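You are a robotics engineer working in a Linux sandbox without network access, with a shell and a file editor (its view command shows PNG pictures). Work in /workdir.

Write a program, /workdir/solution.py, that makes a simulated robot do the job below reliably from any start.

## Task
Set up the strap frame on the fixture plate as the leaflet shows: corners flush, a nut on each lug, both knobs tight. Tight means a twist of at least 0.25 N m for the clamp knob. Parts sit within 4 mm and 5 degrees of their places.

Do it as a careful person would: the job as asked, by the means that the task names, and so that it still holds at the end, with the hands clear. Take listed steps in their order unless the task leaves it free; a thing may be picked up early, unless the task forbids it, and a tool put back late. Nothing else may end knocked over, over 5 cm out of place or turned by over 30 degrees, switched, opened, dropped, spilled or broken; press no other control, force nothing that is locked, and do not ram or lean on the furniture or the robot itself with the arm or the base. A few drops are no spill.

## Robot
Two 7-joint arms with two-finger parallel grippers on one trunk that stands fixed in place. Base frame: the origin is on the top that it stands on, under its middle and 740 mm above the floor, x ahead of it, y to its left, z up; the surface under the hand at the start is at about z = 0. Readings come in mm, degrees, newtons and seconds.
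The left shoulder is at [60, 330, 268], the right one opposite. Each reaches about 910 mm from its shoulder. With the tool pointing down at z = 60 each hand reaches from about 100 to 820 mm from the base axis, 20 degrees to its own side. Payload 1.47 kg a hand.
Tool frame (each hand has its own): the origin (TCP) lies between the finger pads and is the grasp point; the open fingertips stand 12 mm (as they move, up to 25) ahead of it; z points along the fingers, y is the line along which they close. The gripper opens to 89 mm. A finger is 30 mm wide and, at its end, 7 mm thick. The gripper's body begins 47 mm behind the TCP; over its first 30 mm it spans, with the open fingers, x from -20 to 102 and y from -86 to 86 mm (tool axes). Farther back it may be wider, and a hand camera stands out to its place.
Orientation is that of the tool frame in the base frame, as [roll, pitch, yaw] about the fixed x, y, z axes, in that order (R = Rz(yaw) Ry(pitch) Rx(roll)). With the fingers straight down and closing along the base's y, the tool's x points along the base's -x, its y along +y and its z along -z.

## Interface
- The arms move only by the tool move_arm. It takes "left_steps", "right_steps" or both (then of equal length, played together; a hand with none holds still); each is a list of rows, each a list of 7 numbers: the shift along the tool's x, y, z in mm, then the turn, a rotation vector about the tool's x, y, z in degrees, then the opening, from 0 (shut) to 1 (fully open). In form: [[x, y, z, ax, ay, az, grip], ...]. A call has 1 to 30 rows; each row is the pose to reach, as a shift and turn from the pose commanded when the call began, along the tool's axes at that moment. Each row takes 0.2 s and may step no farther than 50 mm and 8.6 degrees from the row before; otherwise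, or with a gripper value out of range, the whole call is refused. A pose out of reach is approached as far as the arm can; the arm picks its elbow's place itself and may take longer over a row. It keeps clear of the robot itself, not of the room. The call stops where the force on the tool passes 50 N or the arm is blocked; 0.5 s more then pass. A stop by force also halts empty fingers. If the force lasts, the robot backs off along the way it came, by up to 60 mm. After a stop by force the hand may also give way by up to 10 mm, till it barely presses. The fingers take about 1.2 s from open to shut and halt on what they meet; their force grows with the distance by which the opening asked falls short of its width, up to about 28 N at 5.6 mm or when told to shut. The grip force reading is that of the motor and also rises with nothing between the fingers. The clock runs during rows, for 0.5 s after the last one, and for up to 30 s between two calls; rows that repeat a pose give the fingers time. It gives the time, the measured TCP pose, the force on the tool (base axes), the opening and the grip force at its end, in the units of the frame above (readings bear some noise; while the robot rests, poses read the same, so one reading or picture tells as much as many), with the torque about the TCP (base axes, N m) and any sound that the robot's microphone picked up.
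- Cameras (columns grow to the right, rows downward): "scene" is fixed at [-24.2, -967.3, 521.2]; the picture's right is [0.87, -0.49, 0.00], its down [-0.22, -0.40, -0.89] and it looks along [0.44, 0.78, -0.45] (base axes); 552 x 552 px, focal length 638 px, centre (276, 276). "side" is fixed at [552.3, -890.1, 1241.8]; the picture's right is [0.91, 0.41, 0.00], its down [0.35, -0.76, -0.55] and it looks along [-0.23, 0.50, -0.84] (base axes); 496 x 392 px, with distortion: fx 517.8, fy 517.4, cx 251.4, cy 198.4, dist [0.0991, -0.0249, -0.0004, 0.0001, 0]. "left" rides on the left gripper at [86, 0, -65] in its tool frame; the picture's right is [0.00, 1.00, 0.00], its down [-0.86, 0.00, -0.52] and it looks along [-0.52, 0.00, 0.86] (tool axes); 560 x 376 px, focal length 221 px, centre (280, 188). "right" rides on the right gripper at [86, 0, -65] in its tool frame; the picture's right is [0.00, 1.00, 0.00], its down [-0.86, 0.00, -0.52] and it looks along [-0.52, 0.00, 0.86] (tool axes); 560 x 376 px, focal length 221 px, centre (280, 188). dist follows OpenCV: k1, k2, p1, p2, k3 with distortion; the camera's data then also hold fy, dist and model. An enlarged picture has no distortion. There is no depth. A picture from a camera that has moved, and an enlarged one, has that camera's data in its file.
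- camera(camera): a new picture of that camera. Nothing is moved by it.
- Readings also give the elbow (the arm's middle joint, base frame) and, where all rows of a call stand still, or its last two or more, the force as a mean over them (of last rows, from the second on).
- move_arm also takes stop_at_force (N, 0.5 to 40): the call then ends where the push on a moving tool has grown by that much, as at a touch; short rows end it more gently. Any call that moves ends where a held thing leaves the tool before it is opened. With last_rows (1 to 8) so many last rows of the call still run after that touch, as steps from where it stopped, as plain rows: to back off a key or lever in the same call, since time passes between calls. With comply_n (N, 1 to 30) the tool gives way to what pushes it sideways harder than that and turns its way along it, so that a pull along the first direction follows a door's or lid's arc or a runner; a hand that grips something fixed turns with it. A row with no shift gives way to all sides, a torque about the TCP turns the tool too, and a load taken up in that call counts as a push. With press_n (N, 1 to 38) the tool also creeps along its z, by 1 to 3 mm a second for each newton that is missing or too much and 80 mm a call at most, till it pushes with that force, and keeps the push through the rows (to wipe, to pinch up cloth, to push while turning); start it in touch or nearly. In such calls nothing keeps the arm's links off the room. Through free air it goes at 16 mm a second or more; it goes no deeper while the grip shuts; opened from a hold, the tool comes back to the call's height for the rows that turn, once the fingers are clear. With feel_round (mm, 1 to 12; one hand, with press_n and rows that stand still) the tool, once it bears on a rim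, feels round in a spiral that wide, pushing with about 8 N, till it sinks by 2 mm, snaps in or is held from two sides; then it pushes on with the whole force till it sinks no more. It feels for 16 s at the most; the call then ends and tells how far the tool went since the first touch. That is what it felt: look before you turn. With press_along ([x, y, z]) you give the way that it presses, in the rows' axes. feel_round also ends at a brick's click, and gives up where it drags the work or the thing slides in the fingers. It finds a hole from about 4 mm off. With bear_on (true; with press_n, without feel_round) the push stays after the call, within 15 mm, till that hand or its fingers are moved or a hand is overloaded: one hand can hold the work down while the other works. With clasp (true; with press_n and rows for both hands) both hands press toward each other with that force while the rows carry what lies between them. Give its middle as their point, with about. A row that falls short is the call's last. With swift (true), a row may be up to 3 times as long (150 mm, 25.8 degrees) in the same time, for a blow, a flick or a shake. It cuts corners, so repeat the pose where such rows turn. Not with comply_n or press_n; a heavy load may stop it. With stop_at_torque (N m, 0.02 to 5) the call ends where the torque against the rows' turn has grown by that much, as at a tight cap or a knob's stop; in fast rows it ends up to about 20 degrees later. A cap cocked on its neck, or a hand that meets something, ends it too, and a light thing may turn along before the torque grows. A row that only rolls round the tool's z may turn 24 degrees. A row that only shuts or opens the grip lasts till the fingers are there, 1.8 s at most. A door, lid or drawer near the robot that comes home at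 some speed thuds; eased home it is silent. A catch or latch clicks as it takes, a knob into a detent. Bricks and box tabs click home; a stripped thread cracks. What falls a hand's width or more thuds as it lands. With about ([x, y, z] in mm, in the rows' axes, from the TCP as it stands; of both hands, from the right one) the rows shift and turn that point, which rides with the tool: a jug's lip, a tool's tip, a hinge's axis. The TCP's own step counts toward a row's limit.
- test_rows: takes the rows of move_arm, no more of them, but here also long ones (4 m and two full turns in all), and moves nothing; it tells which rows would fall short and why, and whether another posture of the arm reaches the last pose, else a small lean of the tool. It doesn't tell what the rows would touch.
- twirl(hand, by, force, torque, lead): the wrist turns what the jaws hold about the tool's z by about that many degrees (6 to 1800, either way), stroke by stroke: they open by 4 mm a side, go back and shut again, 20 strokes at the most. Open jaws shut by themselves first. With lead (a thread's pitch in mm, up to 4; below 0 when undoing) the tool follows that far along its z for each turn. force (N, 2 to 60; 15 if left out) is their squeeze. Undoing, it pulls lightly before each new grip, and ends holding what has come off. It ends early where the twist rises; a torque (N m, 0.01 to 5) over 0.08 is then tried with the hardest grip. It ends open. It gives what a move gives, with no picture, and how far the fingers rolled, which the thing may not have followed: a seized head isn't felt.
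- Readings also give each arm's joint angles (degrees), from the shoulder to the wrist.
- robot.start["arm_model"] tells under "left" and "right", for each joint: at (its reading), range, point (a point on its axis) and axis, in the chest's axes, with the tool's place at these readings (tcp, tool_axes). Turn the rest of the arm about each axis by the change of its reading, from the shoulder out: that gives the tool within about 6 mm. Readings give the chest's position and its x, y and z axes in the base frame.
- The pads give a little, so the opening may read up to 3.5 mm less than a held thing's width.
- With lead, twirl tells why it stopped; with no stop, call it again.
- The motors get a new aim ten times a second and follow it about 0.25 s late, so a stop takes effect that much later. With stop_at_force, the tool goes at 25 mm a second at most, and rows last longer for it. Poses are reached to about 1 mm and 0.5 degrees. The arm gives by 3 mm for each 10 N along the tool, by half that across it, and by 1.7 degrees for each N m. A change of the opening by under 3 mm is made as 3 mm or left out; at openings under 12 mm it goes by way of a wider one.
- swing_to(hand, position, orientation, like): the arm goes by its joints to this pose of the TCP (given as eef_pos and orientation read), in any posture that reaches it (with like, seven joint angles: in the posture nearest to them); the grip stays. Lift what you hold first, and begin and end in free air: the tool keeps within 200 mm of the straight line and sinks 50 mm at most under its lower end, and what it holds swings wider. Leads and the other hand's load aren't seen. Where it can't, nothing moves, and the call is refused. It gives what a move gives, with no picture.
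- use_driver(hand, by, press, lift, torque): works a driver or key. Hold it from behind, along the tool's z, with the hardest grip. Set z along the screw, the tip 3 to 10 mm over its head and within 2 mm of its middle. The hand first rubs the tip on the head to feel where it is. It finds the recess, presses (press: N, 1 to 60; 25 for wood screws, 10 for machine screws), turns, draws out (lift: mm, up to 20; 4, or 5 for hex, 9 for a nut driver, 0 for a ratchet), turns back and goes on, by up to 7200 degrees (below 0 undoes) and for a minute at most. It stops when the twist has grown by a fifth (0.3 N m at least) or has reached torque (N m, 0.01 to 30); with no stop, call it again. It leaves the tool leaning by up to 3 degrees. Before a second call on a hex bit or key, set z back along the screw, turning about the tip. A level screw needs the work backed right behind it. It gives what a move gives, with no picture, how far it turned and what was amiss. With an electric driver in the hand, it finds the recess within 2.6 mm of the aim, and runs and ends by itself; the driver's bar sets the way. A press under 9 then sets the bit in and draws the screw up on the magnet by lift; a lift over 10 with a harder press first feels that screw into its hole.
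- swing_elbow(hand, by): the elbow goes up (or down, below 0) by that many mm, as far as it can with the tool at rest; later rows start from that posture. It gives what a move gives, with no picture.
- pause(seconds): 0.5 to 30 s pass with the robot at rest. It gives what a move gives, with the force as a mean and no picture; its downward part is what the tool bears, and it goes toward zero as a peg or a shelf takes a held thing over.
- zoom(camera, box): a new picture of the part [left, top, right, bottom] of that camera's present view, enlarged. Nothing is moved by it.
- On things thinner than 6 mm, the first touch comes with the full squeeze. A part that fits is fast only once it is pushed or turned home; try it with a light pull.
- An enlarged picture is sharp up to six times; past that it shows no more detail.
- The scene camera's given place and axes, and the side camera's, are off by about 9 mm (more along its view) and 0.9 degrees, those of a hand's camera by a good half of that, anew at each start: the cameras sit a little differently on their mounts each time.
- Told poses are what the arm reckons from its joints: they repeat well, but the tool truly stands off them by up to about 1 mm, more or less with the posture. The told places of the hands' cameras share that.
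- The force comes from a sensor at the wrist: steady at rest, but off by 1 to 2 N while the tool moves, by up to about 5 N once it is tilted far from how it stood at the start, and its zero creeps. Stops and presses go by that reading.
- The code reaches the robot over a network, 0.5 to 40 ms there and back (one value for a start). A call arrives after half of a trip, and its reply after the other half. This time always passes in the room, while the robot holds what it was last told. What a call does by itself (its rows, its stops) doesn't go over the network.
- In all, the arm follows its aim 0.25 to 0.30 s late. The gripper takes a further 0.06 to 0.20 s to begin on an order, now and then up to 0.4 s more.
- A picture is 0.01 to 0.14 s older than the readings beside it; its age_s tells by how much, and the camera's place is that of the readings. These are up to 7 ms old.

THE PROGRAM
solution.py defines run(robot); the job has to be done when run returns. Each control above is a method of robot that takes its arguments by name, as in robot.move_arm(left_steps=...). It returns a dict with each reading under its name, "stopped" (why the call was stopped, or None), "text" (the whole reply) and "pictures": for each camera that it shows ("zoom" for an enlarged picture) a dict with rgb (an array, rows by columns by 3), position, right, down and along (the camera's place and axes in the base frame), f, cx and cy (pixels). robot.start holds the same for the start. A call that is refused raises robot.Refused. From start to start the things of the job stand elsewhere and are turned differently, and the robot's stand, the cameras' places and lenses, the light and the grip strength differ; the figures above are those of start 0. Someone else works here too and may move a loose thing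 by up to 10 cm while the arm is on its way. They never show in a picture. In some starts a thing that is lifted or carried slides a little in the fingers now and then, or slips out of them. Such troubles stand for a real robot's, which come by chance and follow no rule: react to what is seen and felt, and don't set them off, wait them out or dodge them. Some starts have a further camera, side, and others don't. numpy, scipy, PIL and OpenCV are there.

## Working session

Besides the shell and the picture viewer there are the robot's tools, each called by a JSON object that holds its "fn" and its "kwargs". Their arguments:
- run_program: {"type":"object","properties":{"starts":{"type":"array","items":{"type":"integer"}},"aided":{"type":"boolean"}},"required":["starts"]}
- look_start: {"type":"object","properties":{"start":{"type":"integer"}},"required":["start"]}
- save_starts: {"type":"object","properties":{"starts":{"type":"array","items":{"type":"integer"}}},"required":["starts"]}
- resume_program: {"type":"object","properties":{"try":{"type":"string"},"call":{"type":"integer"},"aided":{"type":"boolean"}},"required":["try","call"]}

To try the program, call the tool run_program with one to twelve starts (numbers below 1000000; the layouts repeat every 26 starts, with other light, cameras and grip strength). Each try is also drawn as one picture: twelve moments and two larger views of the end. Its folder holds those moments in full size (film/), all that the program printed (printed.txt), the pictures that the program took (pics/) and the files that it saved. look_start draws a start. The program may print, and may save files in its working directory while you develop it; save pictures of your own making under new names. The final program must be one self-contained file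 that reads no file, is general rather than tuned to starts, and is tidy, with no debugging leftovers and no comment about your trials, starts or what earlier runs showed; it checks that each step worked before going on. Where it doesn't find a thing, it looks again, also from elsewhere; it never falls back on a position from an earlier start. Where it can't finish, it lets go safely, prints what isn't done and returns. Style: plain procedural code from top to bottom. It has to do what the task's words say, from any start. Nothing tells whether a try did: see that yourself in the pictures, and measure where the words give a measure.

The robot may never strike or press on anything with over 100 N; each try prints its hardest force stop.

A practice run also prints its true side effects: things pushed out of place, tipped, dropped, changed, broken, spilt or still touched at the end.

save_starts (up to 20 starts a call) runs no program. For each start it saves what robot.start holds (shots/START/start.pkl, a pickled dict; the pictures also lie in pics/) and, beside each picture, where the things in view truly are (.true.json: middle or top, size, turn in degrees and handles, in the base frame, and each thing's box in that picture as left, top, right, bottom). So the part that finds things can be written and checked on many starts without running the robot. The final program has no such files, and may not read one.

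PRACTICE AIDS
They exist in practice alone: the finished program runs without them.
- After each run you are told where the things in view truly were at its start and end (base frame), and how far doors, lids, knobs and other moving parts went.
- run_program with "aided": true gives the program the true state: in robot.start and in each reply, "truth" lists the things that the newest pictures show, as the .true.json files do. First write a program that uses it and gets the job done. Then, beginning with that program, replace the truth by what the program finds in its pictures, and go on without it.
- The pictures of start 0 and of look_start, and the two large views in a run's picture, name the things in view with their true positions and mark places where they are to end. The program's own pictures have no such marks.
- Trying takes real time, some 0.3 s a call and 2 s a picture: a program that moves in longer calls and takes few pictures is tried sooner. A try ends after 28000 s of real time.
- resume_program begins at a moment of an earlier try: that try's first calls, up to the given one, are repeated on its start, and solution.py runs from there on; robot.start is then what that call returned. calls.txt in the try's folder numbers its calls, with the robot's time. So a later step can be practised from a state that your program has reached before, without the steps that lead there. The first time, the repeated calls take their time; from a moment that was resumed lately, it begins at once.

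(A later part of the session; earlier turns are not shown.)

```bash
cd /workdir; cat dev/p4_job.py
```

```text
# ---------------------------------------------------------------- taking stock

def parts():
    return [thing for thing in job.things if thing['kind'] in HOLDS]


def loose(kind=None):
    return [thing for thing in parts() if 'step' not in thing and kind in (None, thing['kind'])]


def missing(kind):
    return sum(step[0] == kind for step in PLAN) - sum(thing['kind'] == kind for thing in job.things)


def plate_pose():
    return job.things[0]['pose']


def on_plate(thing, margin=15):
    return (np.abs(apply(inv(plate_pose()), middle_of(thing))[:2]) < (100 + margin, 150 + margin)).all()


def open_steps():
    return [step for step in range(len(PLAN)) if not any(thing.get('step') == step for thing in job.things)]


def nearest_twin(thing, goal):
    return min(twins(thing['kind'], goal), key=lambda T: apart(T, thing['pose'])[1])


def misfit(thing, goal):
    """How far a part is from a goal and, unless it is round, by what angle."""
    distance, angle = apart(thing['pose'], nearest_twin(thing, goal))
    return distance, angle * (thing['kind'] in MOVABLE)


def nearly_home(thing, goal):
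    """Whether a part is on its seat, or a knob on its stud, so that it need not be lifted."""
    kind, shift = thing['kind'], (thing['pose'] - goal)[:3, 3]
    if kind == 'knob':
        return norm(shift[:2]) < 5 and lean(thing['pose']) < 12
    close = np.less(misfit(thing, goal), (12, 9)).all() if 'tube' in kind else norm(shift[:2]) < 4
    return close and -3 < shift[2] < (12 if kind == 'nut' else 2.5) and lean(thing['pose']) < 3


def home_of(thing):
    """The open step at whose place a loose part nearly is. None if there is none."""
    return next((step for step in open_steps()
                 if PLAN[step][0] == thing['kind'] and nearly_home(thing, plate_pose() @ PLAN[step][1])), None)


def get_ready(robot):
    job.__dict__.update(robot=robot, reading=dict(robot.start), held=None, out=set(SIDES), refused=[], mishaps=[],
                        camera_fix={hand: np.eye(4) for hand in SIDES}, opening=dict.fromkeys(SIDES, 0), surveys=0,
                        shaken=False, unfound=0, bare=None, table_tint={}, plate={}, lens={},
                        things=[dict(kind='stand', pose=flat(0, 0))])
    job.aim = {hand: tool(hand) for hand in SIDES}
    for hand in SIDES:
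        view = view_of(hand, robot.start['pictures'][hand])
        job.lens[hand] = dict(f=view['f'], centre=view['centre'], size=view['size'],
                              mount=inv(tool(hand)) @ view['told'])
        job.things.append(dict(kind='column', pose=flat(*shoulder(hand)[:2])))
    for hand in SIDES:
        move(hand, raised(job.aim[hand], max(1, 330 - job.aim[hand][2, 3])))


def find_plate():
    for hand, eye, yaw in (('left', (330, 20, 480), 0), ('right', (330, -150, 480), -20),
                           ('left', (400, 250, 480), 180), ('right', (400, -250, 480), 180)):
        use(hand)
        if look_from(hand, eye, yaw, 25):
            view = wide_view(hand)
            learn_table_tint(view)
            plate = spot_plate(view)
            if plate is not None:
                job.things[:0] = [dict(kind=kind, pose=plate) for kind in ('plate', 'plate fittings', 'wall')]
                return
    raise Trouble('the fixture plate is not to be seen')


def first_survey():
    """Calibrates both cameras on the plate and finds what stands on the bench."""
    views = []
    for hand in sorted(SIDES, key=lambda hand: hand not in job.out):
        plate = plate_pose()
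        far = look_over_side(hand)
        if not far:
            raise Trouble(f'the {hand} camera cannot be brought over the bench')
        learn_table_tint(far[0])
        if not views:
            job.things += find_leaflet(far, plate, job.things)
        job.plate[hand] = calibrate(look_round(hand, plate[:3, 3], 215, wide_view) + far, plate)
        job.things[0]['pose'] = job.things[1]['pose'] = np.mean(list(job.plate.values()), axis=0)
        views += far
    job.things = [thing for thing in job.things if thing['kind'] != 'leaflet']
    job.things += find_leaflet(views, plate_pose(), job.things)
    for kind in ('rack', 'rail'):
        job.things += find(views, kind, 1, job.things, around(plate_pose()[:3, 3], 440))
    map_bench(views)


def plate_seen(hand, views):
    """The plate's pose as this hand sees it now; that takes out the arm's own error."""
    T, share = fit(views, 'plate', job.plate[hand], (2, 2, 1.5, 0.3, 0.3, 0.4), job.things[1:], rounds=2)
    return T if share > 0.4 else job.plate[hand]


def inspect(views, thing, goal, reach):
    """The pose at which views show a part, at or near its place, and the share of its outline that they show."""
    kind = thing['kind']
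    if 'tube' in kind:
        trials = [(goal, (r, r, 0, 0, 0, 100 * r / SHAPES[kind]['radius'])) for r in {2, reach}]
    else:
        yaws = (0, 20, -20) if WAYS[kind][0].period == 60 else (0,)
        trials = [(goal @ flat(0, 0, 0, yaw), (0.7, 0.7, 5, 0, 0, min(10, 3 * reach))) for yaw in yaws]
    return max((fit(views, kind, *trial, all_but(thing)) for trial in trials), key=lambda found: found[1])


def within(thing, region):
    return all(low < value < high for value, (low, high) in zip(middle_of(thing), region))


def still_there(views, thing, plate):
    """Checks a part against new views and notes where it is now. A fitted one that has shifted is loose again."""
    others, skin = all_but(thing), skin_points(thing)[::5]
    views = [view for view in best_views(views, thing, others) if in_sight(view, skin, others).mean() > 0.35]
    if len(views) < 2:
        return True
    if 'step' not in thing:
        thing.update(examine(views, thing['kind'], thing['pose'], others))
        return thing['sure'] > 0.3
    goal = plate @ PLAN[thing['step']][1]
    seen = dict(thing, pose=inspect(views, thing, goal, 8)[0])
    sure = own_share(views, seen, others)
    if sure > 0.25 and np.greater(misfit(seen, goal), (2.7, 3.5)).any():
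        del thing['step']
        thing.update(pose=seen['pose'], sure=sure, checked=sure > 0.45 and nearly_home(seen, goal))
    return sure > 0.12


def add_missing(views, region, last_seen):
    """Looks for the parts that are not on the list: where they were, where they fit, and all over a region."""
    for kind in (kind for kind in WAYS if kind in HOLDS and missing(kind)):
        seats = [place for name, place in PLAN if name == kind]
        if 'pin' in kind:
            seats = [flat(x, y, seats[0][2, 3]) for x, y in HOLES]
        guesses = [dict(kind=kind, pose=plate_pose() @ place) for place in seats] + list(last_seen)
        guesses = [thing['pose'] for thing in guesses if thing['kind'] == kind and within(thing, region)
                   and colour_share(views, thing, job.things) > 0.2]
        job.things += find(views, kind, missing(kind), job.things, region, guesses)


def take_stock(views, region, last_seen=()):
    """Brings the list of the parts in a region up to date."""
    if not views:
        raise Trouble('no camera can be brought to look at the work')
    listed, closest = [thing for thing in parts() if within(thing, region)], best_views(views, job.things[0], ())
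    plate = plate_seen(closest[0]['hand'], closest) if closest else plate_pose()
    add_missing(views, region, last_seen)
    while gone := [thing for thing in listed if not still_there(views, thing, plate)]:
        job.things, listed, last_seen = all_but(*gone), without(listed, *gone), [*last_seen, *gone]
        add_missing(views, region, last_seen)


def map_bench(views):
    """Finds all loose parts anew, what else stands on the bench, and where it is bare."""
    last_seen = loose()
    job.things = [thing for thing in all_but(*last_seen) if thing['kind'] != 'clutter']
    take_stock(views, (BENCH[0], around(plate_pose()[:3, 3], 750 if job.surveys else 600)[1]), last_seen)
    job.things += find_clutter(views, job.things, (BENCH[0], around(plate_pose()[:3, 3], 600)[1]))
    xs, ys = (np.arange(low, high, 5.0) for low, high in BENCH)
    job.bare = np.nan_to_num(from_above(views, 'table', xs, ys, 0)).max(0) > 0.5


def look_at(point, distance):
    """Views of a point from several sides, by the hand that stands better for it, or else by the other."""
    for hand in sorted(SIDES, key=lambda hand: abs(norm((point - shoulder(hand))[:2]) - 380) - 80 * (hand in job.out)):
        views = look_round(hand, point, distance, panorama)
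        if len(views) > 1:
            break
    return views


def survey():
    """Looks over the whole bench again, from other places than before."""
    job.surveys += 1
    hands = sorted(SIDES, key=lambda hand: hand not in job.out)
    views = [view for hand in hands for view in look_over_side(hand, (0, 35, -35)[job.surveys % 3])]
    map_bench(views + look_at(plate_pose()[:3, 3], 240))
    job.unfound = len(PLAN) - len(parts())


def review():
    """Makes sure that the fitted parts are still in their places."""
    if len(open_steps()) < len(PLAN):
        take_stock(look_at(plate_pose()[:3, 3], 240), around(plate_pose()[:3, 3], 240))
    job.shaken = False


def look_for(thing, reach):
    """Takes stock of what is within reach of a thing's last place."""
    point, job.things = np.array((*middle_of(thing)[:2], 10)), all_but(thing)
    views = look_at(point, 200 + 0.6 * reach)
    if len(views) > 1 or not thing['sure']:
        take_stock(views, around(point, reach + SHAPES[thing['kind']]['radius']), [thing])
    else:
        job.things.append(thing)
    for other in loose():
        if reach < 100 and within(other, around(point, reach)):
            other['checked'] = True


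def doubtful(thing):
    return not thing.get('checked') and (thing['sure'] < 0.5 or lean(thing['pose']) > 1 or on_plate(thing))


def mishaps_at(thing):
    return sum(norm((T[:3, 3] - middle_of(thing))[:2]) < SHAPES[thing['kind']]['radius'] + 15 for T in job.mishaps)


def choose(step):
    """The loose part to take for a step. A doubtful one gets a closer look, a missing one a new survey."""
    kind, surveys = PLAN[step][0], 0
    for _ in range(12):
        thing = max((thing for thing in loose(kind) if home_of(thing) in (None, step)), default=None,
                    key=lambda thing: 3 * (home_of(thing) == step) + on_plate(thing) + min(thing['sure'], 0.6)
                    + thing['sure'] / 100 - lean(thing['pose']) / 500 - 0.2 * mishaps_at(thing))
        if not thing and surveys == 2:
            break
        if not thing or mishaps_at(thing) % 4 == 3 and not surveys:
            survey()
            surveys += 1
        elif doubtful(thing):
            look_for(thing, 40)
        else:
            return thing
    raise Hopeless(f'no {kind} is to be found')


# ---------------------------------------------------------------- planning a grip

def spaced(axis, offsets, height):
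    return [(0, 0, height) + side * offset * axis for offset in offsets for side in (1, -1)[:1 + (offset > 0)]]


# For each kind, the ways to hold it, the best first: the line on which the fingers close, its width there,
# how far the tips may reach past the point that they take, and such points.
X, Y, Z = np.eye(3)
HOLDS = {
    'stop pin': [(Y, 25, (11, 7, 4), spaced(Z, (0, 7), 28)), (Z, 42, (9, 4), [21 * Z]), (Y, 15.4, (6, 3), [4 * Z])],
    'locating pin': [(Y, 8, (10, 6, 2.5), spaced(Z, (0, 6), 32)), (Y, 15.7, (6, 3), [8 * Z]),
                     (turn((0, 9.7, 0)) @ Z, 48.5, (4, 2), [24 * Z - 2 * X])],
    'long tube': [(Y, 25, (7, 2, -4, -7.5), spaced(X, (0, 22, 44, 66, 85), 12.5))],
    'short tube': [(Y, 25, (7, 2, -4, -7.5), spaced(X, (0, 13, 26), 12.5)), (X, 72, (9, 2), [12.5 * Z]),
                   (Z, 25, (7, 2), spaced(X, (0, 26), 12.5))],
    'lug': [(X, 58, (4.5, 3, 1.5, 0), spaced(Y, (0, 12), 3)), (Y, 40, (4.5, 3, 1.5, 0), spaced(X, (0, 18), 3)),
            (Z, 6, (6, 3), spaced(X, (21,), 3) + spaced(Y, (13,), 3))],
    'nut': [(Y, 17, (2.4, 1.2, 4.2, -1), [4.5 * Z]), (X, 19.6, (4.2, 2), [4.5 * Z]), (Z, 9, (7, 3), [4.5 * Z])],
    'bar': [(Y, 22, (4.2, 1.5, -1), spaced(X, (0, 18, 36, 50), 5)), (Z, 10, (8, 3), spaced(X, (0, 25, 50), 5))],
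    'washer': [(Y, 28, (4.5, 2.3, 1.2, 0), [2.5 * Z]), (Z, 5, (6, 3), [2.5 * Z + 9 * X])],
    'knob': [(Y, 39, (9, 4), [20 * Z]), (Y, 18.8, (6, 3), [6 * Z]), (Z, 27.5, (8, 4), [14 * Z])],
}
RELEASES = np.array([hand_axes(0, tilt) @ turn((roll, 0, 0)) for roll in (0, 35, -35) for tilt in range(-42, 63)])


def twins(kind, T):
    """The poses in which a kind is the same to the fingers as in T."""
    if WAYS[kind][0].period > 1 and kind != 'knob':
        return [T @ flat(0, 0, 0, yaw) for yaw in range(0, 360, WAYS[kind][0].period)]
    first = heading(T[2, :2]) if lean(T) % 180 > 5 else 0
    return [T @ flat(0, 0, 0, first + yaw) for yaw in range(0, 360, 15)]


def downward(options, grip, weight):
    """Of a thing's (cost, pose) options, those at which the hand comes from above, with the cost of its lean."""
    tools = np.array([T for _, T in options]).reshape(-1, 4, 4) @ grip
    leans, rolls = lean(-tools), np.abs(tools[:, 2, 1])
    return [(options[k][0] + weight * (leans[k] + 60 * rolls[k]), options[k][1])
            for k in np.flatnonzero((leans < 66) & (rolls < 0.6) & (tools[:, 2, 0] > -0.8))]


def aims(thing):
    """The ways in which a hand can meet a thing as it lies, the best first."""
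    starts, found = [(0, T) for T in twins(thing['kind'], thing['pose'])], []
    for rank, (line, width, depths, points) in enumerate(HOLDS[thing['kind']]):
        for axes in [turn(side * 90 * np.cross(Y, line)) for side in (1, -1)[:1 + (line[2] > 0)]]:
            for point in points:
                for tilt in range(-180, 180, 6):
                    grip = pose(point, axes @ hand_axes(0, tilt)) @ flat(0, 0, -finger_reach(width))
                    picks = downward(starts, grip, 1 / 15)
                    if picks:
                        found.append(SimpleNamespace(cost=1.5 * rank + norm(point - points[0]) / 18, grip=grip,
                                                     width=width, depths=depths, picks=picks))
    return sorted(found, key=lambda aim: aim.cost + min(cost for cost, _ in aim.picks))


def grips(kind, aim, shifts):
    """Tool poses in a kind's own frame, with the thing deeper or shallower and more or less off the pads' middle."""
    fingers, own = finger_boxes(aim.width + 2.6, aim.width + 14), by_y(SHAPES[kind]['skin'])
    for cost, shift, depth in sorted((0.5 * k + (shift / 8) ** 2, shift, depth)
                                     for shift in shifts for k, depth in enumerate(aim.depths)):
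        grip = aim.grip @ flat(shift, 0, depth)
        if clearance(grip, fingers, own, -np.inf) > 0 and clearance(grip, BODY_BOXES, own, -np.inf) > 4:
            yield cost, grip


def room_at(at, width, points):
    """The cost of coming down to a pose and how far the fingers can open there. None if there is no room."""
    for cost, gap in ((0, 7), (0.6, 3.5)):
        fingers = finger_boxes(width, width + 2 * gap)
< truncated lines 313-423 >
... []
        off, strain = np.abs(lean(leans) - lean(way.pose)), lean(-RELEASES) + 60 * np.abs(RELEASES[:, 2, 1])
        for k in {np.where(off <= most, strain, 999).argmin() for most in (0.6, way.slack / 2, way.slack)
                  if off.min() <= most}:
            axes = turn((0, 0, heading(way.pose[:, axis]) - heading(leans[k][:, axis]))) @ leans[k]
            rest = pose((*-axes[:2] @ middle, -(corners @ axes[2]).min()), axes)
            goals += [(cost + 3 * off[k] / way.slack, spot @ rest) for cost, spot in spots[hand]]
        return goals

    return goals_for


def plan_set_down(thing):
    """A way to set a thing on the bench where it is easier to take: upright, or as near to that as can be."""
    plans = (plan_move(thing, rests(thing, way)) for way in WAYS[thing['kind']] if way.slack)
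    return next((plan for plan in plans if plan), None)


# ---------------------------------------------------------------- taking and setting down

def out_of_reach(hand, T):
    job.refused.append((hand, T))
    return Trouble(f'the {hand} arm does not reach there')


def come_over(hand, T):
    """Brings a hand into free air over a pose, and makes sure that it can go down to it."""
    use(hand)
    there = job.held and carry(hand, raised(T, 22))
    if not there:
        rise(hand)
        there = travel(hand, overhead(T))
    if not (there and can_follow(hand, [backed(T, 50), T])):
        raise out_of_reach(hand, T)


def lost(thing, why, T=None):
    """Notes that a thing has to be looked for, and the pose at which that came out."""
    job.mishaps.append(thing['pose'] if T is None else T)
    thing['sure'] = 0
    return Trouble(why)


def sight(thing, plan, start, spread):
    """Corrects a lying thing's pose from a new picture. Gives its twin pose start, corrected likewise."""
    kind, others, view = thing['kind'], all_but(thing), close_view(plan.hand, thing, 6 + 2 * spread)
    sway = min(15, 70 * spread / SHAPES[kind]['radius'])
    T, share = fit([view], kind, thing['pose'], (spread, spread, 0, 0, 0, sway), others)
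    if spread > 2:
        moved, better = fit([view], kind, T, (22, 22, 0, 0, 0, 2 * sway), others, rounds=6)
        T, share = (moved, better) if better > share + 0.1 else (T, share)
    seen = share > (0.3 if colour_share([view], dict(thing, pose=T), others) > 0.15 else 0.5)
    if not seen or norm(middle_of(dict(thing, pose=T)) - middle_of(thing)) > 8:
        raise lost(thing, f'the {kind} is not where it was', start @ plan.grip)
    corrected, thing['pose'] = T @ inv(thing['pose']) @ start, T
    spins = len(twins(kind, T)) > 6 and lean(T) % 180 < 5
    return pose(corrected[:3, 3], (start if spins else corrected)[:3, :3])


def reach_down(thing, hand, at, height, force):
    """Brings open fingers gently to a height over their pose at a thing."""
    feel(hand, backed(at, height), force)
    if over(hand, backed(at, height)) > (10 if height else 2.5):
        if not job.reading['stopped']:
            raise out_of_reach(hand, at)
        raise lost(thing, f"the hand met something on its way down to the {thing['kind']}", at)


def take(thing, plan):
    """From overhead, grips a thing as planned."""
    hand, kind, wide = plan.hand, thing['kind'], max(plan.pick.opening, 45)
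    set_grip(hand, wide)
    start = sight(thing, plan, plan.pick.pose, 5)
    at, boxes, points = start @ plan.grip, finger_boxes(wide, wide) + BODY_BOXES, obstacles()
    height = next((up for up in range(25, 95, 5) if clearance(backed(at, up), boxes, points) > 11), 95)
    reach_down(thing, hand, at, height, 8)
    start = sight(thing, plan, start, 2)
    closer = start @ plan.grip
    at = pose(at[:3, 3] + at[:3, 1] * apply(inv(at), closer[:3, 3])[1], closer[:3, :3])
    job.opening[hand] = plan.pick.opening
    move(hand, backed(at, height), backed(at, height))
    reach_down(thing, hand, at, 0, 4)
    set_grip(hand, 0)
    if not max(plan.width - 4.5, 0.6) < job.reading[hand + '_grip_width'] < plan.width + 3:
        set_grip(hand, plan.pick.opening)
        raise lost(thing, f'the fingers did not close on the {kind}', at)
    off_x, _, off_z = apply(inv(tool(hand)), at[:3, 3])
    spin = pose(axes=start[:3, :3].T @ thing['pose'][:3, :3])
    thing.update(in_hand=flat(off_x, 0, off_z) @ inv(plan.grip) @ spin, width=plan.width)
    thing['pose'], plan.place.pose, job.held = tool(hand) @ thing['in_hand'], plan.place.pose @ spin, thing


def pick_up(thing, plan):
    come_over(plan.hand, plan.pick.pose @ plan.grip)
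    take(thing, plan)
    move(plan.hand, backed(job.aim[plan.hand], 50), step=25)


def check_hold(hand):
    """Looks at how the load sits in the fingers. Tells whether it is clearly seen there."""
    thing, at = job.held, tool(hand)
    kind, others, view = thing['kind'], all_but(thing), close_view(hand, thing, 12)
    T, share = fit([view], kind, thing['pose'], (2.5, 1.5, 1, 0.5, 0.5, 0.5), others, at[:3, :3])
    sway = min(28, 400 / SHAPES[kind]['radius'])
    slid, better = fit([view], kind, T, (6, 0.5, 7, 0.3, sway, 0.3), others, at[:3, :3], 5)
    if better > share + 0.12:
        T, share = slid, better
    if share > 0.3:
        thing.update(pose=T, in_hand=inv(at) @ T)
    return share > 0.3


def let_go(hand, opening):
    """Takes the push off the load, opens the fingers and clears the work."""
    job.held, push = None, over(hand, job.aim[hand])
    if push > 0.3:
        move(hand, raised(job.aim[hand], push))
    set_grip(hand, opening)
    rise(hand)


def set_down(hand, place):
    """Sets the load on the bench."""
    thing = job.held
    come_over(hand, place.pose @ inv(thing['in_hand']))
    seen = check_hold(hand)
    at = place.pose @ inv(thing['in_hand'])
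    if seen:
        move(hand, backed(at, 50), backed(at, 12), step=25)
    feel(hand, backed(at, -4), 3)
    level = seen and lean(place.pose) < 1
    thing.update(pose=pose(np.append(thing['pose'][:2, 3], place.pose[2, 3]), place.pose[:3, :3]),
                 sure=0.6 if level else 0.4, checked=False)
    let_go(hand, place.opening)


def free_hand():
    """Sets down what the hand still holds."""
    thing, (hand,) = job.held, job.out
    rise(hand)
    grip = inv(thing['in_hand'])
    for way in WAYS[thing['kind']]:
        goals = way.slack and reachable(hand, downward(rests(thing, way)(hand, grip), grip, 1 / 30), grip)
        place = goals and roomiest(goals, grip, thing['width'], obstacles(thing), (0, 2.5, 8))
        if place:
            return set_down(hand, place)
    feel(hand, raised(job.aim[hand], -job.aim[hand][2, 3]), 3)
    thing['sure'] = 0
    let_go(hand, thing['width'] + 12)


def cover_of(thing):
    """A part that keeps this one from being lifted. None if there is none."""
    for other in near(thing, parts(), 20):
        counts = [(depth_in(other, skin_points(thing) + up * Z) > 1.5).sum() for up in (0, 4, 8, 14, 20)]
        if max(counts) > 2 * counts[0] + 8:
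            return other
    return None


def gap_between(thing, other):
    return -depth_in(other, skin_points(thing)).max()


def set_aside(thing):
    """Moves a part to where it is easier to take, or else one that lies on it or hems it in."""
    neighbours = [other for other in near(thing, parts(), 25) if gap_between(thing, other) < 25]
    neighbours.sort(key=lambda other: 50 * bool(cover_of(other)) + 25 * ('step' in other) + gap_between(thing, other))
    for mover in [thing] + neighbours:
        for _ in range(3):
            mover = cover_of(mover) or mover
        if 'step' not in mover and doubtful(mover):
            return look_for(mover, 40)
        plan = None if mover['kind'] == 'knob' and 'step' in mover else plan_set_down(mover)
        if plan:
            mover.pop('step', None)
            job.mishaps.append(mover['pose'])
            pick_up(mover, plan)
            return set_down(plan.hand, plan.place)
    raise lost(thing, f"there is no way to grip the {thing['kind']}")


# ---------------------------------------------------------------- fitting the parts

# How far over its seat a part meets what guides it.
LEAD_IN = {'stop pin': 12, 'locating pin': 14, 'long tube': 30, 'short tube': 25, 'lug': PIN_TOP,
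           'nut': PIN_TOP - 6, 'bar': STUD_TOP - 25, 'washer': STUD_TOP - 35, 'knob': STUD_TOP - 40}

# For parts that go down between others: the shifts, lengthwise and outward, at which to try to pass them.
SIDESTEPS = {'long tube': ((0, -2), (0, -4), (0, -6)),
             'short tube': ((0, 0), (1.5, 0), (-1.5, 0), (3, 0), (-3, 0)),
             'lug': ((0, 1.5), (0, 2.7), (0, 0.3), (2, 1.8), (-2, 1.8))}
MOVABLE = ('long tube', 'short tube', 'lug', 'nut', 'bar')
TIGHT = 0.4


def lower(hand, T, force):
    """Straight down to just under the height of a pose. Tells whether the hand got about that far."""
    feel(hand, raised(job.aim[hand], T[2, 3] - 2 - job.aim[hand][2, 3]), force)
    return over(hand, T) < 5.5


def seat(hand, place):
    """Lowers the load into its place on the plate. If it does not pass the tubes there, they count as loose again."""
    thing, kind = job.held, job.held['kind']
    lead, outward = LEAD_IN[kind], np.sign(place[:3, 1] @ place[:3, 3])
    come_over(hand, raised(job.plate[hand] @ place, lead) @ inv(thing['in_hand']))
    goal = plate_seen(hand, [wide_view(hand)]) @ place
    if not check_hold(hand) or kind == 'knob' and (lean(-thing['in_hand']) > 4 or abs(thing['in_hand'][0, 3]) > 3):
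        raise Trouble(f'the {kind} has shifted in the fingers')
    move(hand, raised(goal, lead + 22) @ inv(thing['in_hand']), step=25)
    for along, aside in SIDESTEPS.get(kind, [(0, 0)] * 3):
        check_hold(hand)
        at, beside = (goal @ flat(along, outward * shift) @ inv(thing['in_hand']) for shift in (0, aside))
        feel(hand, raised(beside, lead + 4), 6)
        centre_on(hand, beside)
        if kind == 'knob':
            lower(hand, at, 6)
            return
        if kind not in SIDESTEPS:
            if not lower(hand, at, 7):
                move(hand, job.aim[hand], press_n=14, feel_round=4, press_along=(-job.aim[hand][2, :3]).tolist())
        elif lower(hand, raised(at, 11 if kind == 'lug' else 4), 7):
            centre_on(hand, at)
            lower(hand, at, 8)
        if over(hand, at) < (2.5 if kind == 'washer' else 4):
            return
        move(hand, raised(job.aim[hand], lead + 12 - over(hand, at)), step=10)
    for other in parts():
        if kind in SIDESTEPS and 'tube' in other['kind'] and gap_between(dict(thing, pose=goal), other) < 4:
            other.pop('step', None)
    raise Trouble(f'the {kind} does not go into its place')


def slide_home(thing, plan, place):
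    """Takes a part that is nearly home and brings it there."""
    hand = plan.hand
    come_over(hand, plan.pick.pose @ plan.grip)
    goal = plate_seen(hand, [wide_view(hand)]) @ place
    take(thing, plan)
    if thing['kind'] in MOVABLE:
        home = nearest_twin(thing, goal) @ inv(thing['in_hand'])
        feel(hand, raised(home, over(hand, home) + 1), 8)
        centre_on(hand, home)
        lower(hand, raised(home, 1), 8)


def screw_down(hand, lowest):
    """Runs the knob in the fingers down its stud. Tells whether it has become tight."""
    job.held = None
    for _ in range(5):
        reply = call('twirl', hand=hand, by=1800, force=25, torque=TIGHT, lead=1.5)
        job.aim[hand] = tool(hand)
        if reply['stopped'] or tool(hand)[2, 3] < lowest:
            break
    return 'rose to the torque' in str(reply['stopped'])


def fit_part(step):
    """One go at a step: it fits a part, brings one home that is nearly there, or makes way for that."""
    kind, place = PLAN[step]
    thing, goal = choose(step), plate_pose() @ place
    if step != open_steps()[0]:
        return
    for other in without(loose(), thing):
        if home_of(other) is None and (on_plate(other, 0) or gap_between(dict(kind=kind, pose=goal), other) < 3):
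            return set_aside(other)
    there = nearly_home(thing, goal)
    goals = [(0, T) for T in twins(kind, thing['pose'] if there else goal)]
    plan = (there or not cover_of(thing)) and plan_move(thing, lambda hand, grip: goals, centred=kind == 'knob')
    if not plan:
        if there and kind == 'knob':
            raise lost(thing, 'the knob on its stud is out of reach')
        return set_aside(thing)
    hand = plan.hand
    if there:
        slide_home(thing, plan, place)
    else:
        pick_up(thing, plan)
        seat(hand, raised(inv(plate_pose()) @ plan.place.pose, plan.place.hover))
    if kind == 'long tube':
        to_stop_pins = np.sign(place[0, 3]) * plate_pose()[:3, 0]
        feel(hand, pose(3 * to_stop_pins) @ job.aim[hand], 4, step=0.4)
    tight = kind != 'knob' or screw_down(hand, (goal @ plan.grip)[2, 3] - 4)
    let_go(hand, plan.place.opening)

    thing['pose'] = goal = plate_seen(hand, [wide_view(hand)]) @ place
    thing['pose'], share = inspect([close_view(hand, thing, 10)], thing, goal, 3)
    if share < (0.62 if kind == 'washer' and not there else 0.35):
        raise lost(thing, f'the {kind} is not clearly seen in its place')
    thing['goes'] = thing.get('goes', 0) + 1
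    limits = (2.6, 3.4) if thing['goes'] > 2 else (1.3 if 'tube' in kind else 2.6, 2)
    if tight and np.less(misfit(thing, goal), limits).all():
        thing.update(step=step, pose=plate_pose() @ place)
    else:
        thing.update(sure=0.6, checked=nearly_home(thing, goal))


def complete(last):
    """Works on, in order, till all steps up to this one are done."""
    why = 'a part does not stay in its place'
    for _ in range(30):
        try:
            if job.held:
                free_hand()
            while astray := [thing for thing in loose() if not thing['sure']]:
                look_for(astray[0], 170)
            if job.shaken:
                review()
            if len(PLAN) - len(parts()) > job.unfound:
                survey()
            if min(open_steps(), default=len(PLAN)) > last:
                return
            fit_part(open_steps()[0])
        except (Trouble, job.robot.Refused) as trouble:
            why, job.shaken = trouble, True
            print(f'Trying again: {why}.')
    raise Hopeless(why)


def run(robot):
    try:
        get_ready(robot)
        find_plate()
        first_survey()
        for step, (kind, _) in enumerate(PLAN):
            job.shaken = kind in ('bar', 'knob') and kind != PLAN[step - 1][0]
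            complete(step)
        job.shaken = True
        complete(len(PLAN) - 1)
    except (Hopeless, Trouble, robot.Refused) as trouble:
        print(f'Stopped: {trouble}.')
    for hand in job.out:
        try:
            if job.held:
                free_hand()
            park(hand)
        except (Trouble, robot.Refused) as trouble:
            print(f'Not cleared away: {trouble}.')
    left = [PLAN[step][0] for step in open_steps()]
    print(f"Not in place: {', '.join(left)}." if left else 'The frame is set up and both knobs are tight.')
```

```bash
cd /workdir; sed -n 305,430p dev/p4_job.py
```

```text
        if clearance(grip, fingers, own, -np.inf) > 0 and clearance(grip, BODY_BOXES, own, -np.inf) > 4:
            yield cost, grip


def room_at(at, width, points):
    """The cost of coming down to a pose and how far the fingers can open there. None if there is no room."""
    for cost, gap in ((0, 7), (0.6, 3.5)):
        fingers = finger_boxes(width, width + 2 * gap)
        for height in (1.6, 12, 30, 50, None):
            P = backed(at, height) if height else overhead(at)
            finger_room = clearance(P, fingers, points)
            body_room = clearance(P, BODY_BOXES, points) if finger_room >= 1.5 else 0
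            if body_room < 4.5 or norm(from_column(P, width + 2 * gap)) < 87:
                break
            cost += 0.5 / finger_room + 2 * (1 / body_room - 1 / 30) + 2 * ramp(body_room, 6.5, 4.5)
        else:
            return cost + 12 * ramp(norm(from_column(at)[:2]), 99, 70), width + 2 * gap
    return None


def roomiest(options, grip, width, points, hovers=(0,)):
    """The best option at which the hand has room, if need be with the thing hovering over it. Or None."""
    best = None
    for cost, T in sorted(options, key=lambda option: option[0]):
        if best and cost > best.cost - 0.7:
            break
        for hover in hovers:
            room = room_at(raised(T, hover) @ grip, width, points)
            if room:
                if not best or cost + room[0] + hover / 8 < best.cost:
                    best = SimpleNamespace(cost=cost + room[0] + hover / 8, pose=T, hover=hover, opening=room[1])
                break
    return best


def reachable(hand, options, grip):
    """The options that the arm can come down to, with the arm's strain added to their cost."""
    options = [(cost, T) for cost, T in options
               if not any(who == hand and np.less(apart(T @ grip, P), (25, 14)).all() for who, P in job.refused)]
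    if not options:
        return []
    poses = np.array([T @ grip for _, T in options])
    above, room_above = postures(hand, [overhead(P) for P in poses])
    below, room = postures(hand, poses, above)
    room, reach = np.minimum(room, room_above), norm(poses[:, :2, 3] - shoulder(hand)[:2], axis=1)
    strain = ramp(room, 25, 5) + 3 * (room < 3) + ramp(reach, 450, 750)
    strain += np.abs(above[:, 6]) / 900 + np.abs(below[:, [2, 4]]).sum(1) / 120
    failures = np.array([sum(np.less(apart(P, failed), (15, 20)).all() for failed in job.mishaps) for P in poses])
    usable = (room > 0.5) & (failures < 3)
    return [(cost + extra, T) for (cost, T), extra, fine in zip(options, strain + 2 * failures, usable) if fine]


def plan_move(thing, goals_for, centred=False):
    """The best hand and grip to take a thing and set it at one of the goals. None if there is none."""
    points, best = obstacles(thing), None
    for aim in aims(thing):
        if best and aim.cost + min(cost for cost, _ in aim.picks) > best.cost - 1.5:
            break
        goals = {hand: downward(goals_for(hand, aim.grip), aim.grip, 1 / 30) for hand in SIDES}
        if not any(goals.values()) or centred and not (aim.cost == 0 and lean(-aim.grip) < 1):
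            continue
        variants = list(grips(thing['kind'], aim, (0,) if centred else (0, 5, -5, 9, -9, 12, -12)))
        if not any(room_at(T @ grip, aim.width, points) for _, grip in variants for _, T in aim.picks):
            continue
        for hand in SIDES:
            picks = goals[hand] and reachable(hand, aim.picks, variants[0][1])
            places = picks and reachable(hand, goals[hand], variants[0][1])
            for extra, grip in variants if places else ():
                cost = aim.cost + extra + 0.2 * (hand not in job.out)
                if best and cost + min(cost for cost, _ in picks) > best.cost - 0.8:
                    break
                pick = roomiest(picks, grip, aim.width, points)
                place = pick and roomiest(places, grip, aim.width, points, (0, 2.5))
                if place and (not best or cost + pick.cost + place.cost < best.cost):
                    best = SimpleNamespace(cost=cost + pick.cost + place.cost, hand=hand, grip=grip,
                                           width=aim.width, pick=pick, place=place)
    return best


def free_spots(thing, hand):
    """Bare places on the bench that are handy for an arm, and not far from a thing or from the plate."""
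    xs, ys = (np.arange(low, high, 5.0) for low, high in BENCH)
    room = 5 * cv2.distanceTransform(np.uint8(job.bare & (relief(all_but(thing), xs, ys) == 0)), cv2.DIST_L2, 5)
    away, reach, from_plate = (np.hypot(xs[:, None] - x, ys - y)
                               for x, y, _ in (middle_of(thing), shoulder(hand), plate_pose()[:3, 3]))
    worth = (np.minimum(room, SHAPES[thing['kind']]['radius'] + 60) - 0.04 * (away + from_plate)
             - 0.4 * np.abs(reach - np.clip(reach, 340, 540)) - 0.5 * np.maximum(130 - xs, 0)[:, None])
    worth, spots = np.float32(np.where((room < 35) | (from_plate > 470) | (away < 50), -np.inf, worth)), []
    for T in job.mishaps:
        worth[np.hypot(xs[:, None] - T[0, 3], ys - T[1, 3]) < 50] -= 30
    while len(spots) < 4 and np.isfinite(worth.max()):
        i, j = np.unravel_index(worth.argmax(), worth.shape)
        spots.append((0.02 * (100 - worth[i, j]), xs[i], ys[j]))
        cv2.circle(worth, (int(j), int(i)), 18, -np.inf, -1)
    return spots


def handy_spots(spots, way, points):
    """Of the spots for a thing on its side, those at which a hand can come from its top to stand it up."""
    handy = []
    for tilt in (62, -36):
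        axes = hand_axes(heading(way.pose[:, 2]) + 180 * (tilt < 0), tilt)
        grip = pose((*10 * way.pose[:2, 2], 14), axes) @ flat(0, 0, -25)
        roomy = [(cost, spot) for cost, spot in spots if room_at(spot @ grip, 30, points)]
        handy += [option for hand in SIDES for option in reachable(hand, roomy, grip)]
    return list({id(spot): (cost, spot) for cost, spot in sorted(handy, key=lambda option: -option[0])}.values())


def rests(thing, way):
    """The goals, for a hand and a grip, of setting a thing on the bench so that it falls into a way."""
    corners, middle, bounds = (SHAPES[thing['kind']][name] for name in ('corners', 'middle', 'bounds'))
    points, on_side, spots = obstacles(thing), 45 < lean(way.pose) < 135, {}
    for hand in SIDES:
        places = [(cost, flat(x, y, 0, yaw)) for cost, x, y in free_spots(thing, hand) for yaw in range(0, 360, 30)]
        places = [(cost, spot) for cost, spot in places if clearance(spot @ way.pose, [bounds], points, -np.inf) > 15]
        spots[hand] = handy_spots(places, way, points) if on_side else places

    def goals_for(hand, grip):
        leans, axis, goals = RELEASES @ grip[:3, :3].T, 2 * on_side, []
        off, strain = np.abs(lean(leans) - lean(way.pose)), lean(-RELEASES) + 60 * np.abs(RELEASES[:, 2, 1])
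        for k in {np.where(off <= most, strain, 999).argmin() for most in (0.6, way.slack / 2, way.slack)
                  if off.min() <= most}:
            axes = turn((0, 0, heading(way.pose[:, axis]) - heading(leans[k][:, axis]))) @ leans[k]
            rest = pose((*-axes[:2] @ middle, -(corners @ axes[2]).min()), axes)
            goals += [(cost + 3 * off[k] / way.slack, spot @ rest) for cost, spot in spots[hand]]
        return goals
```

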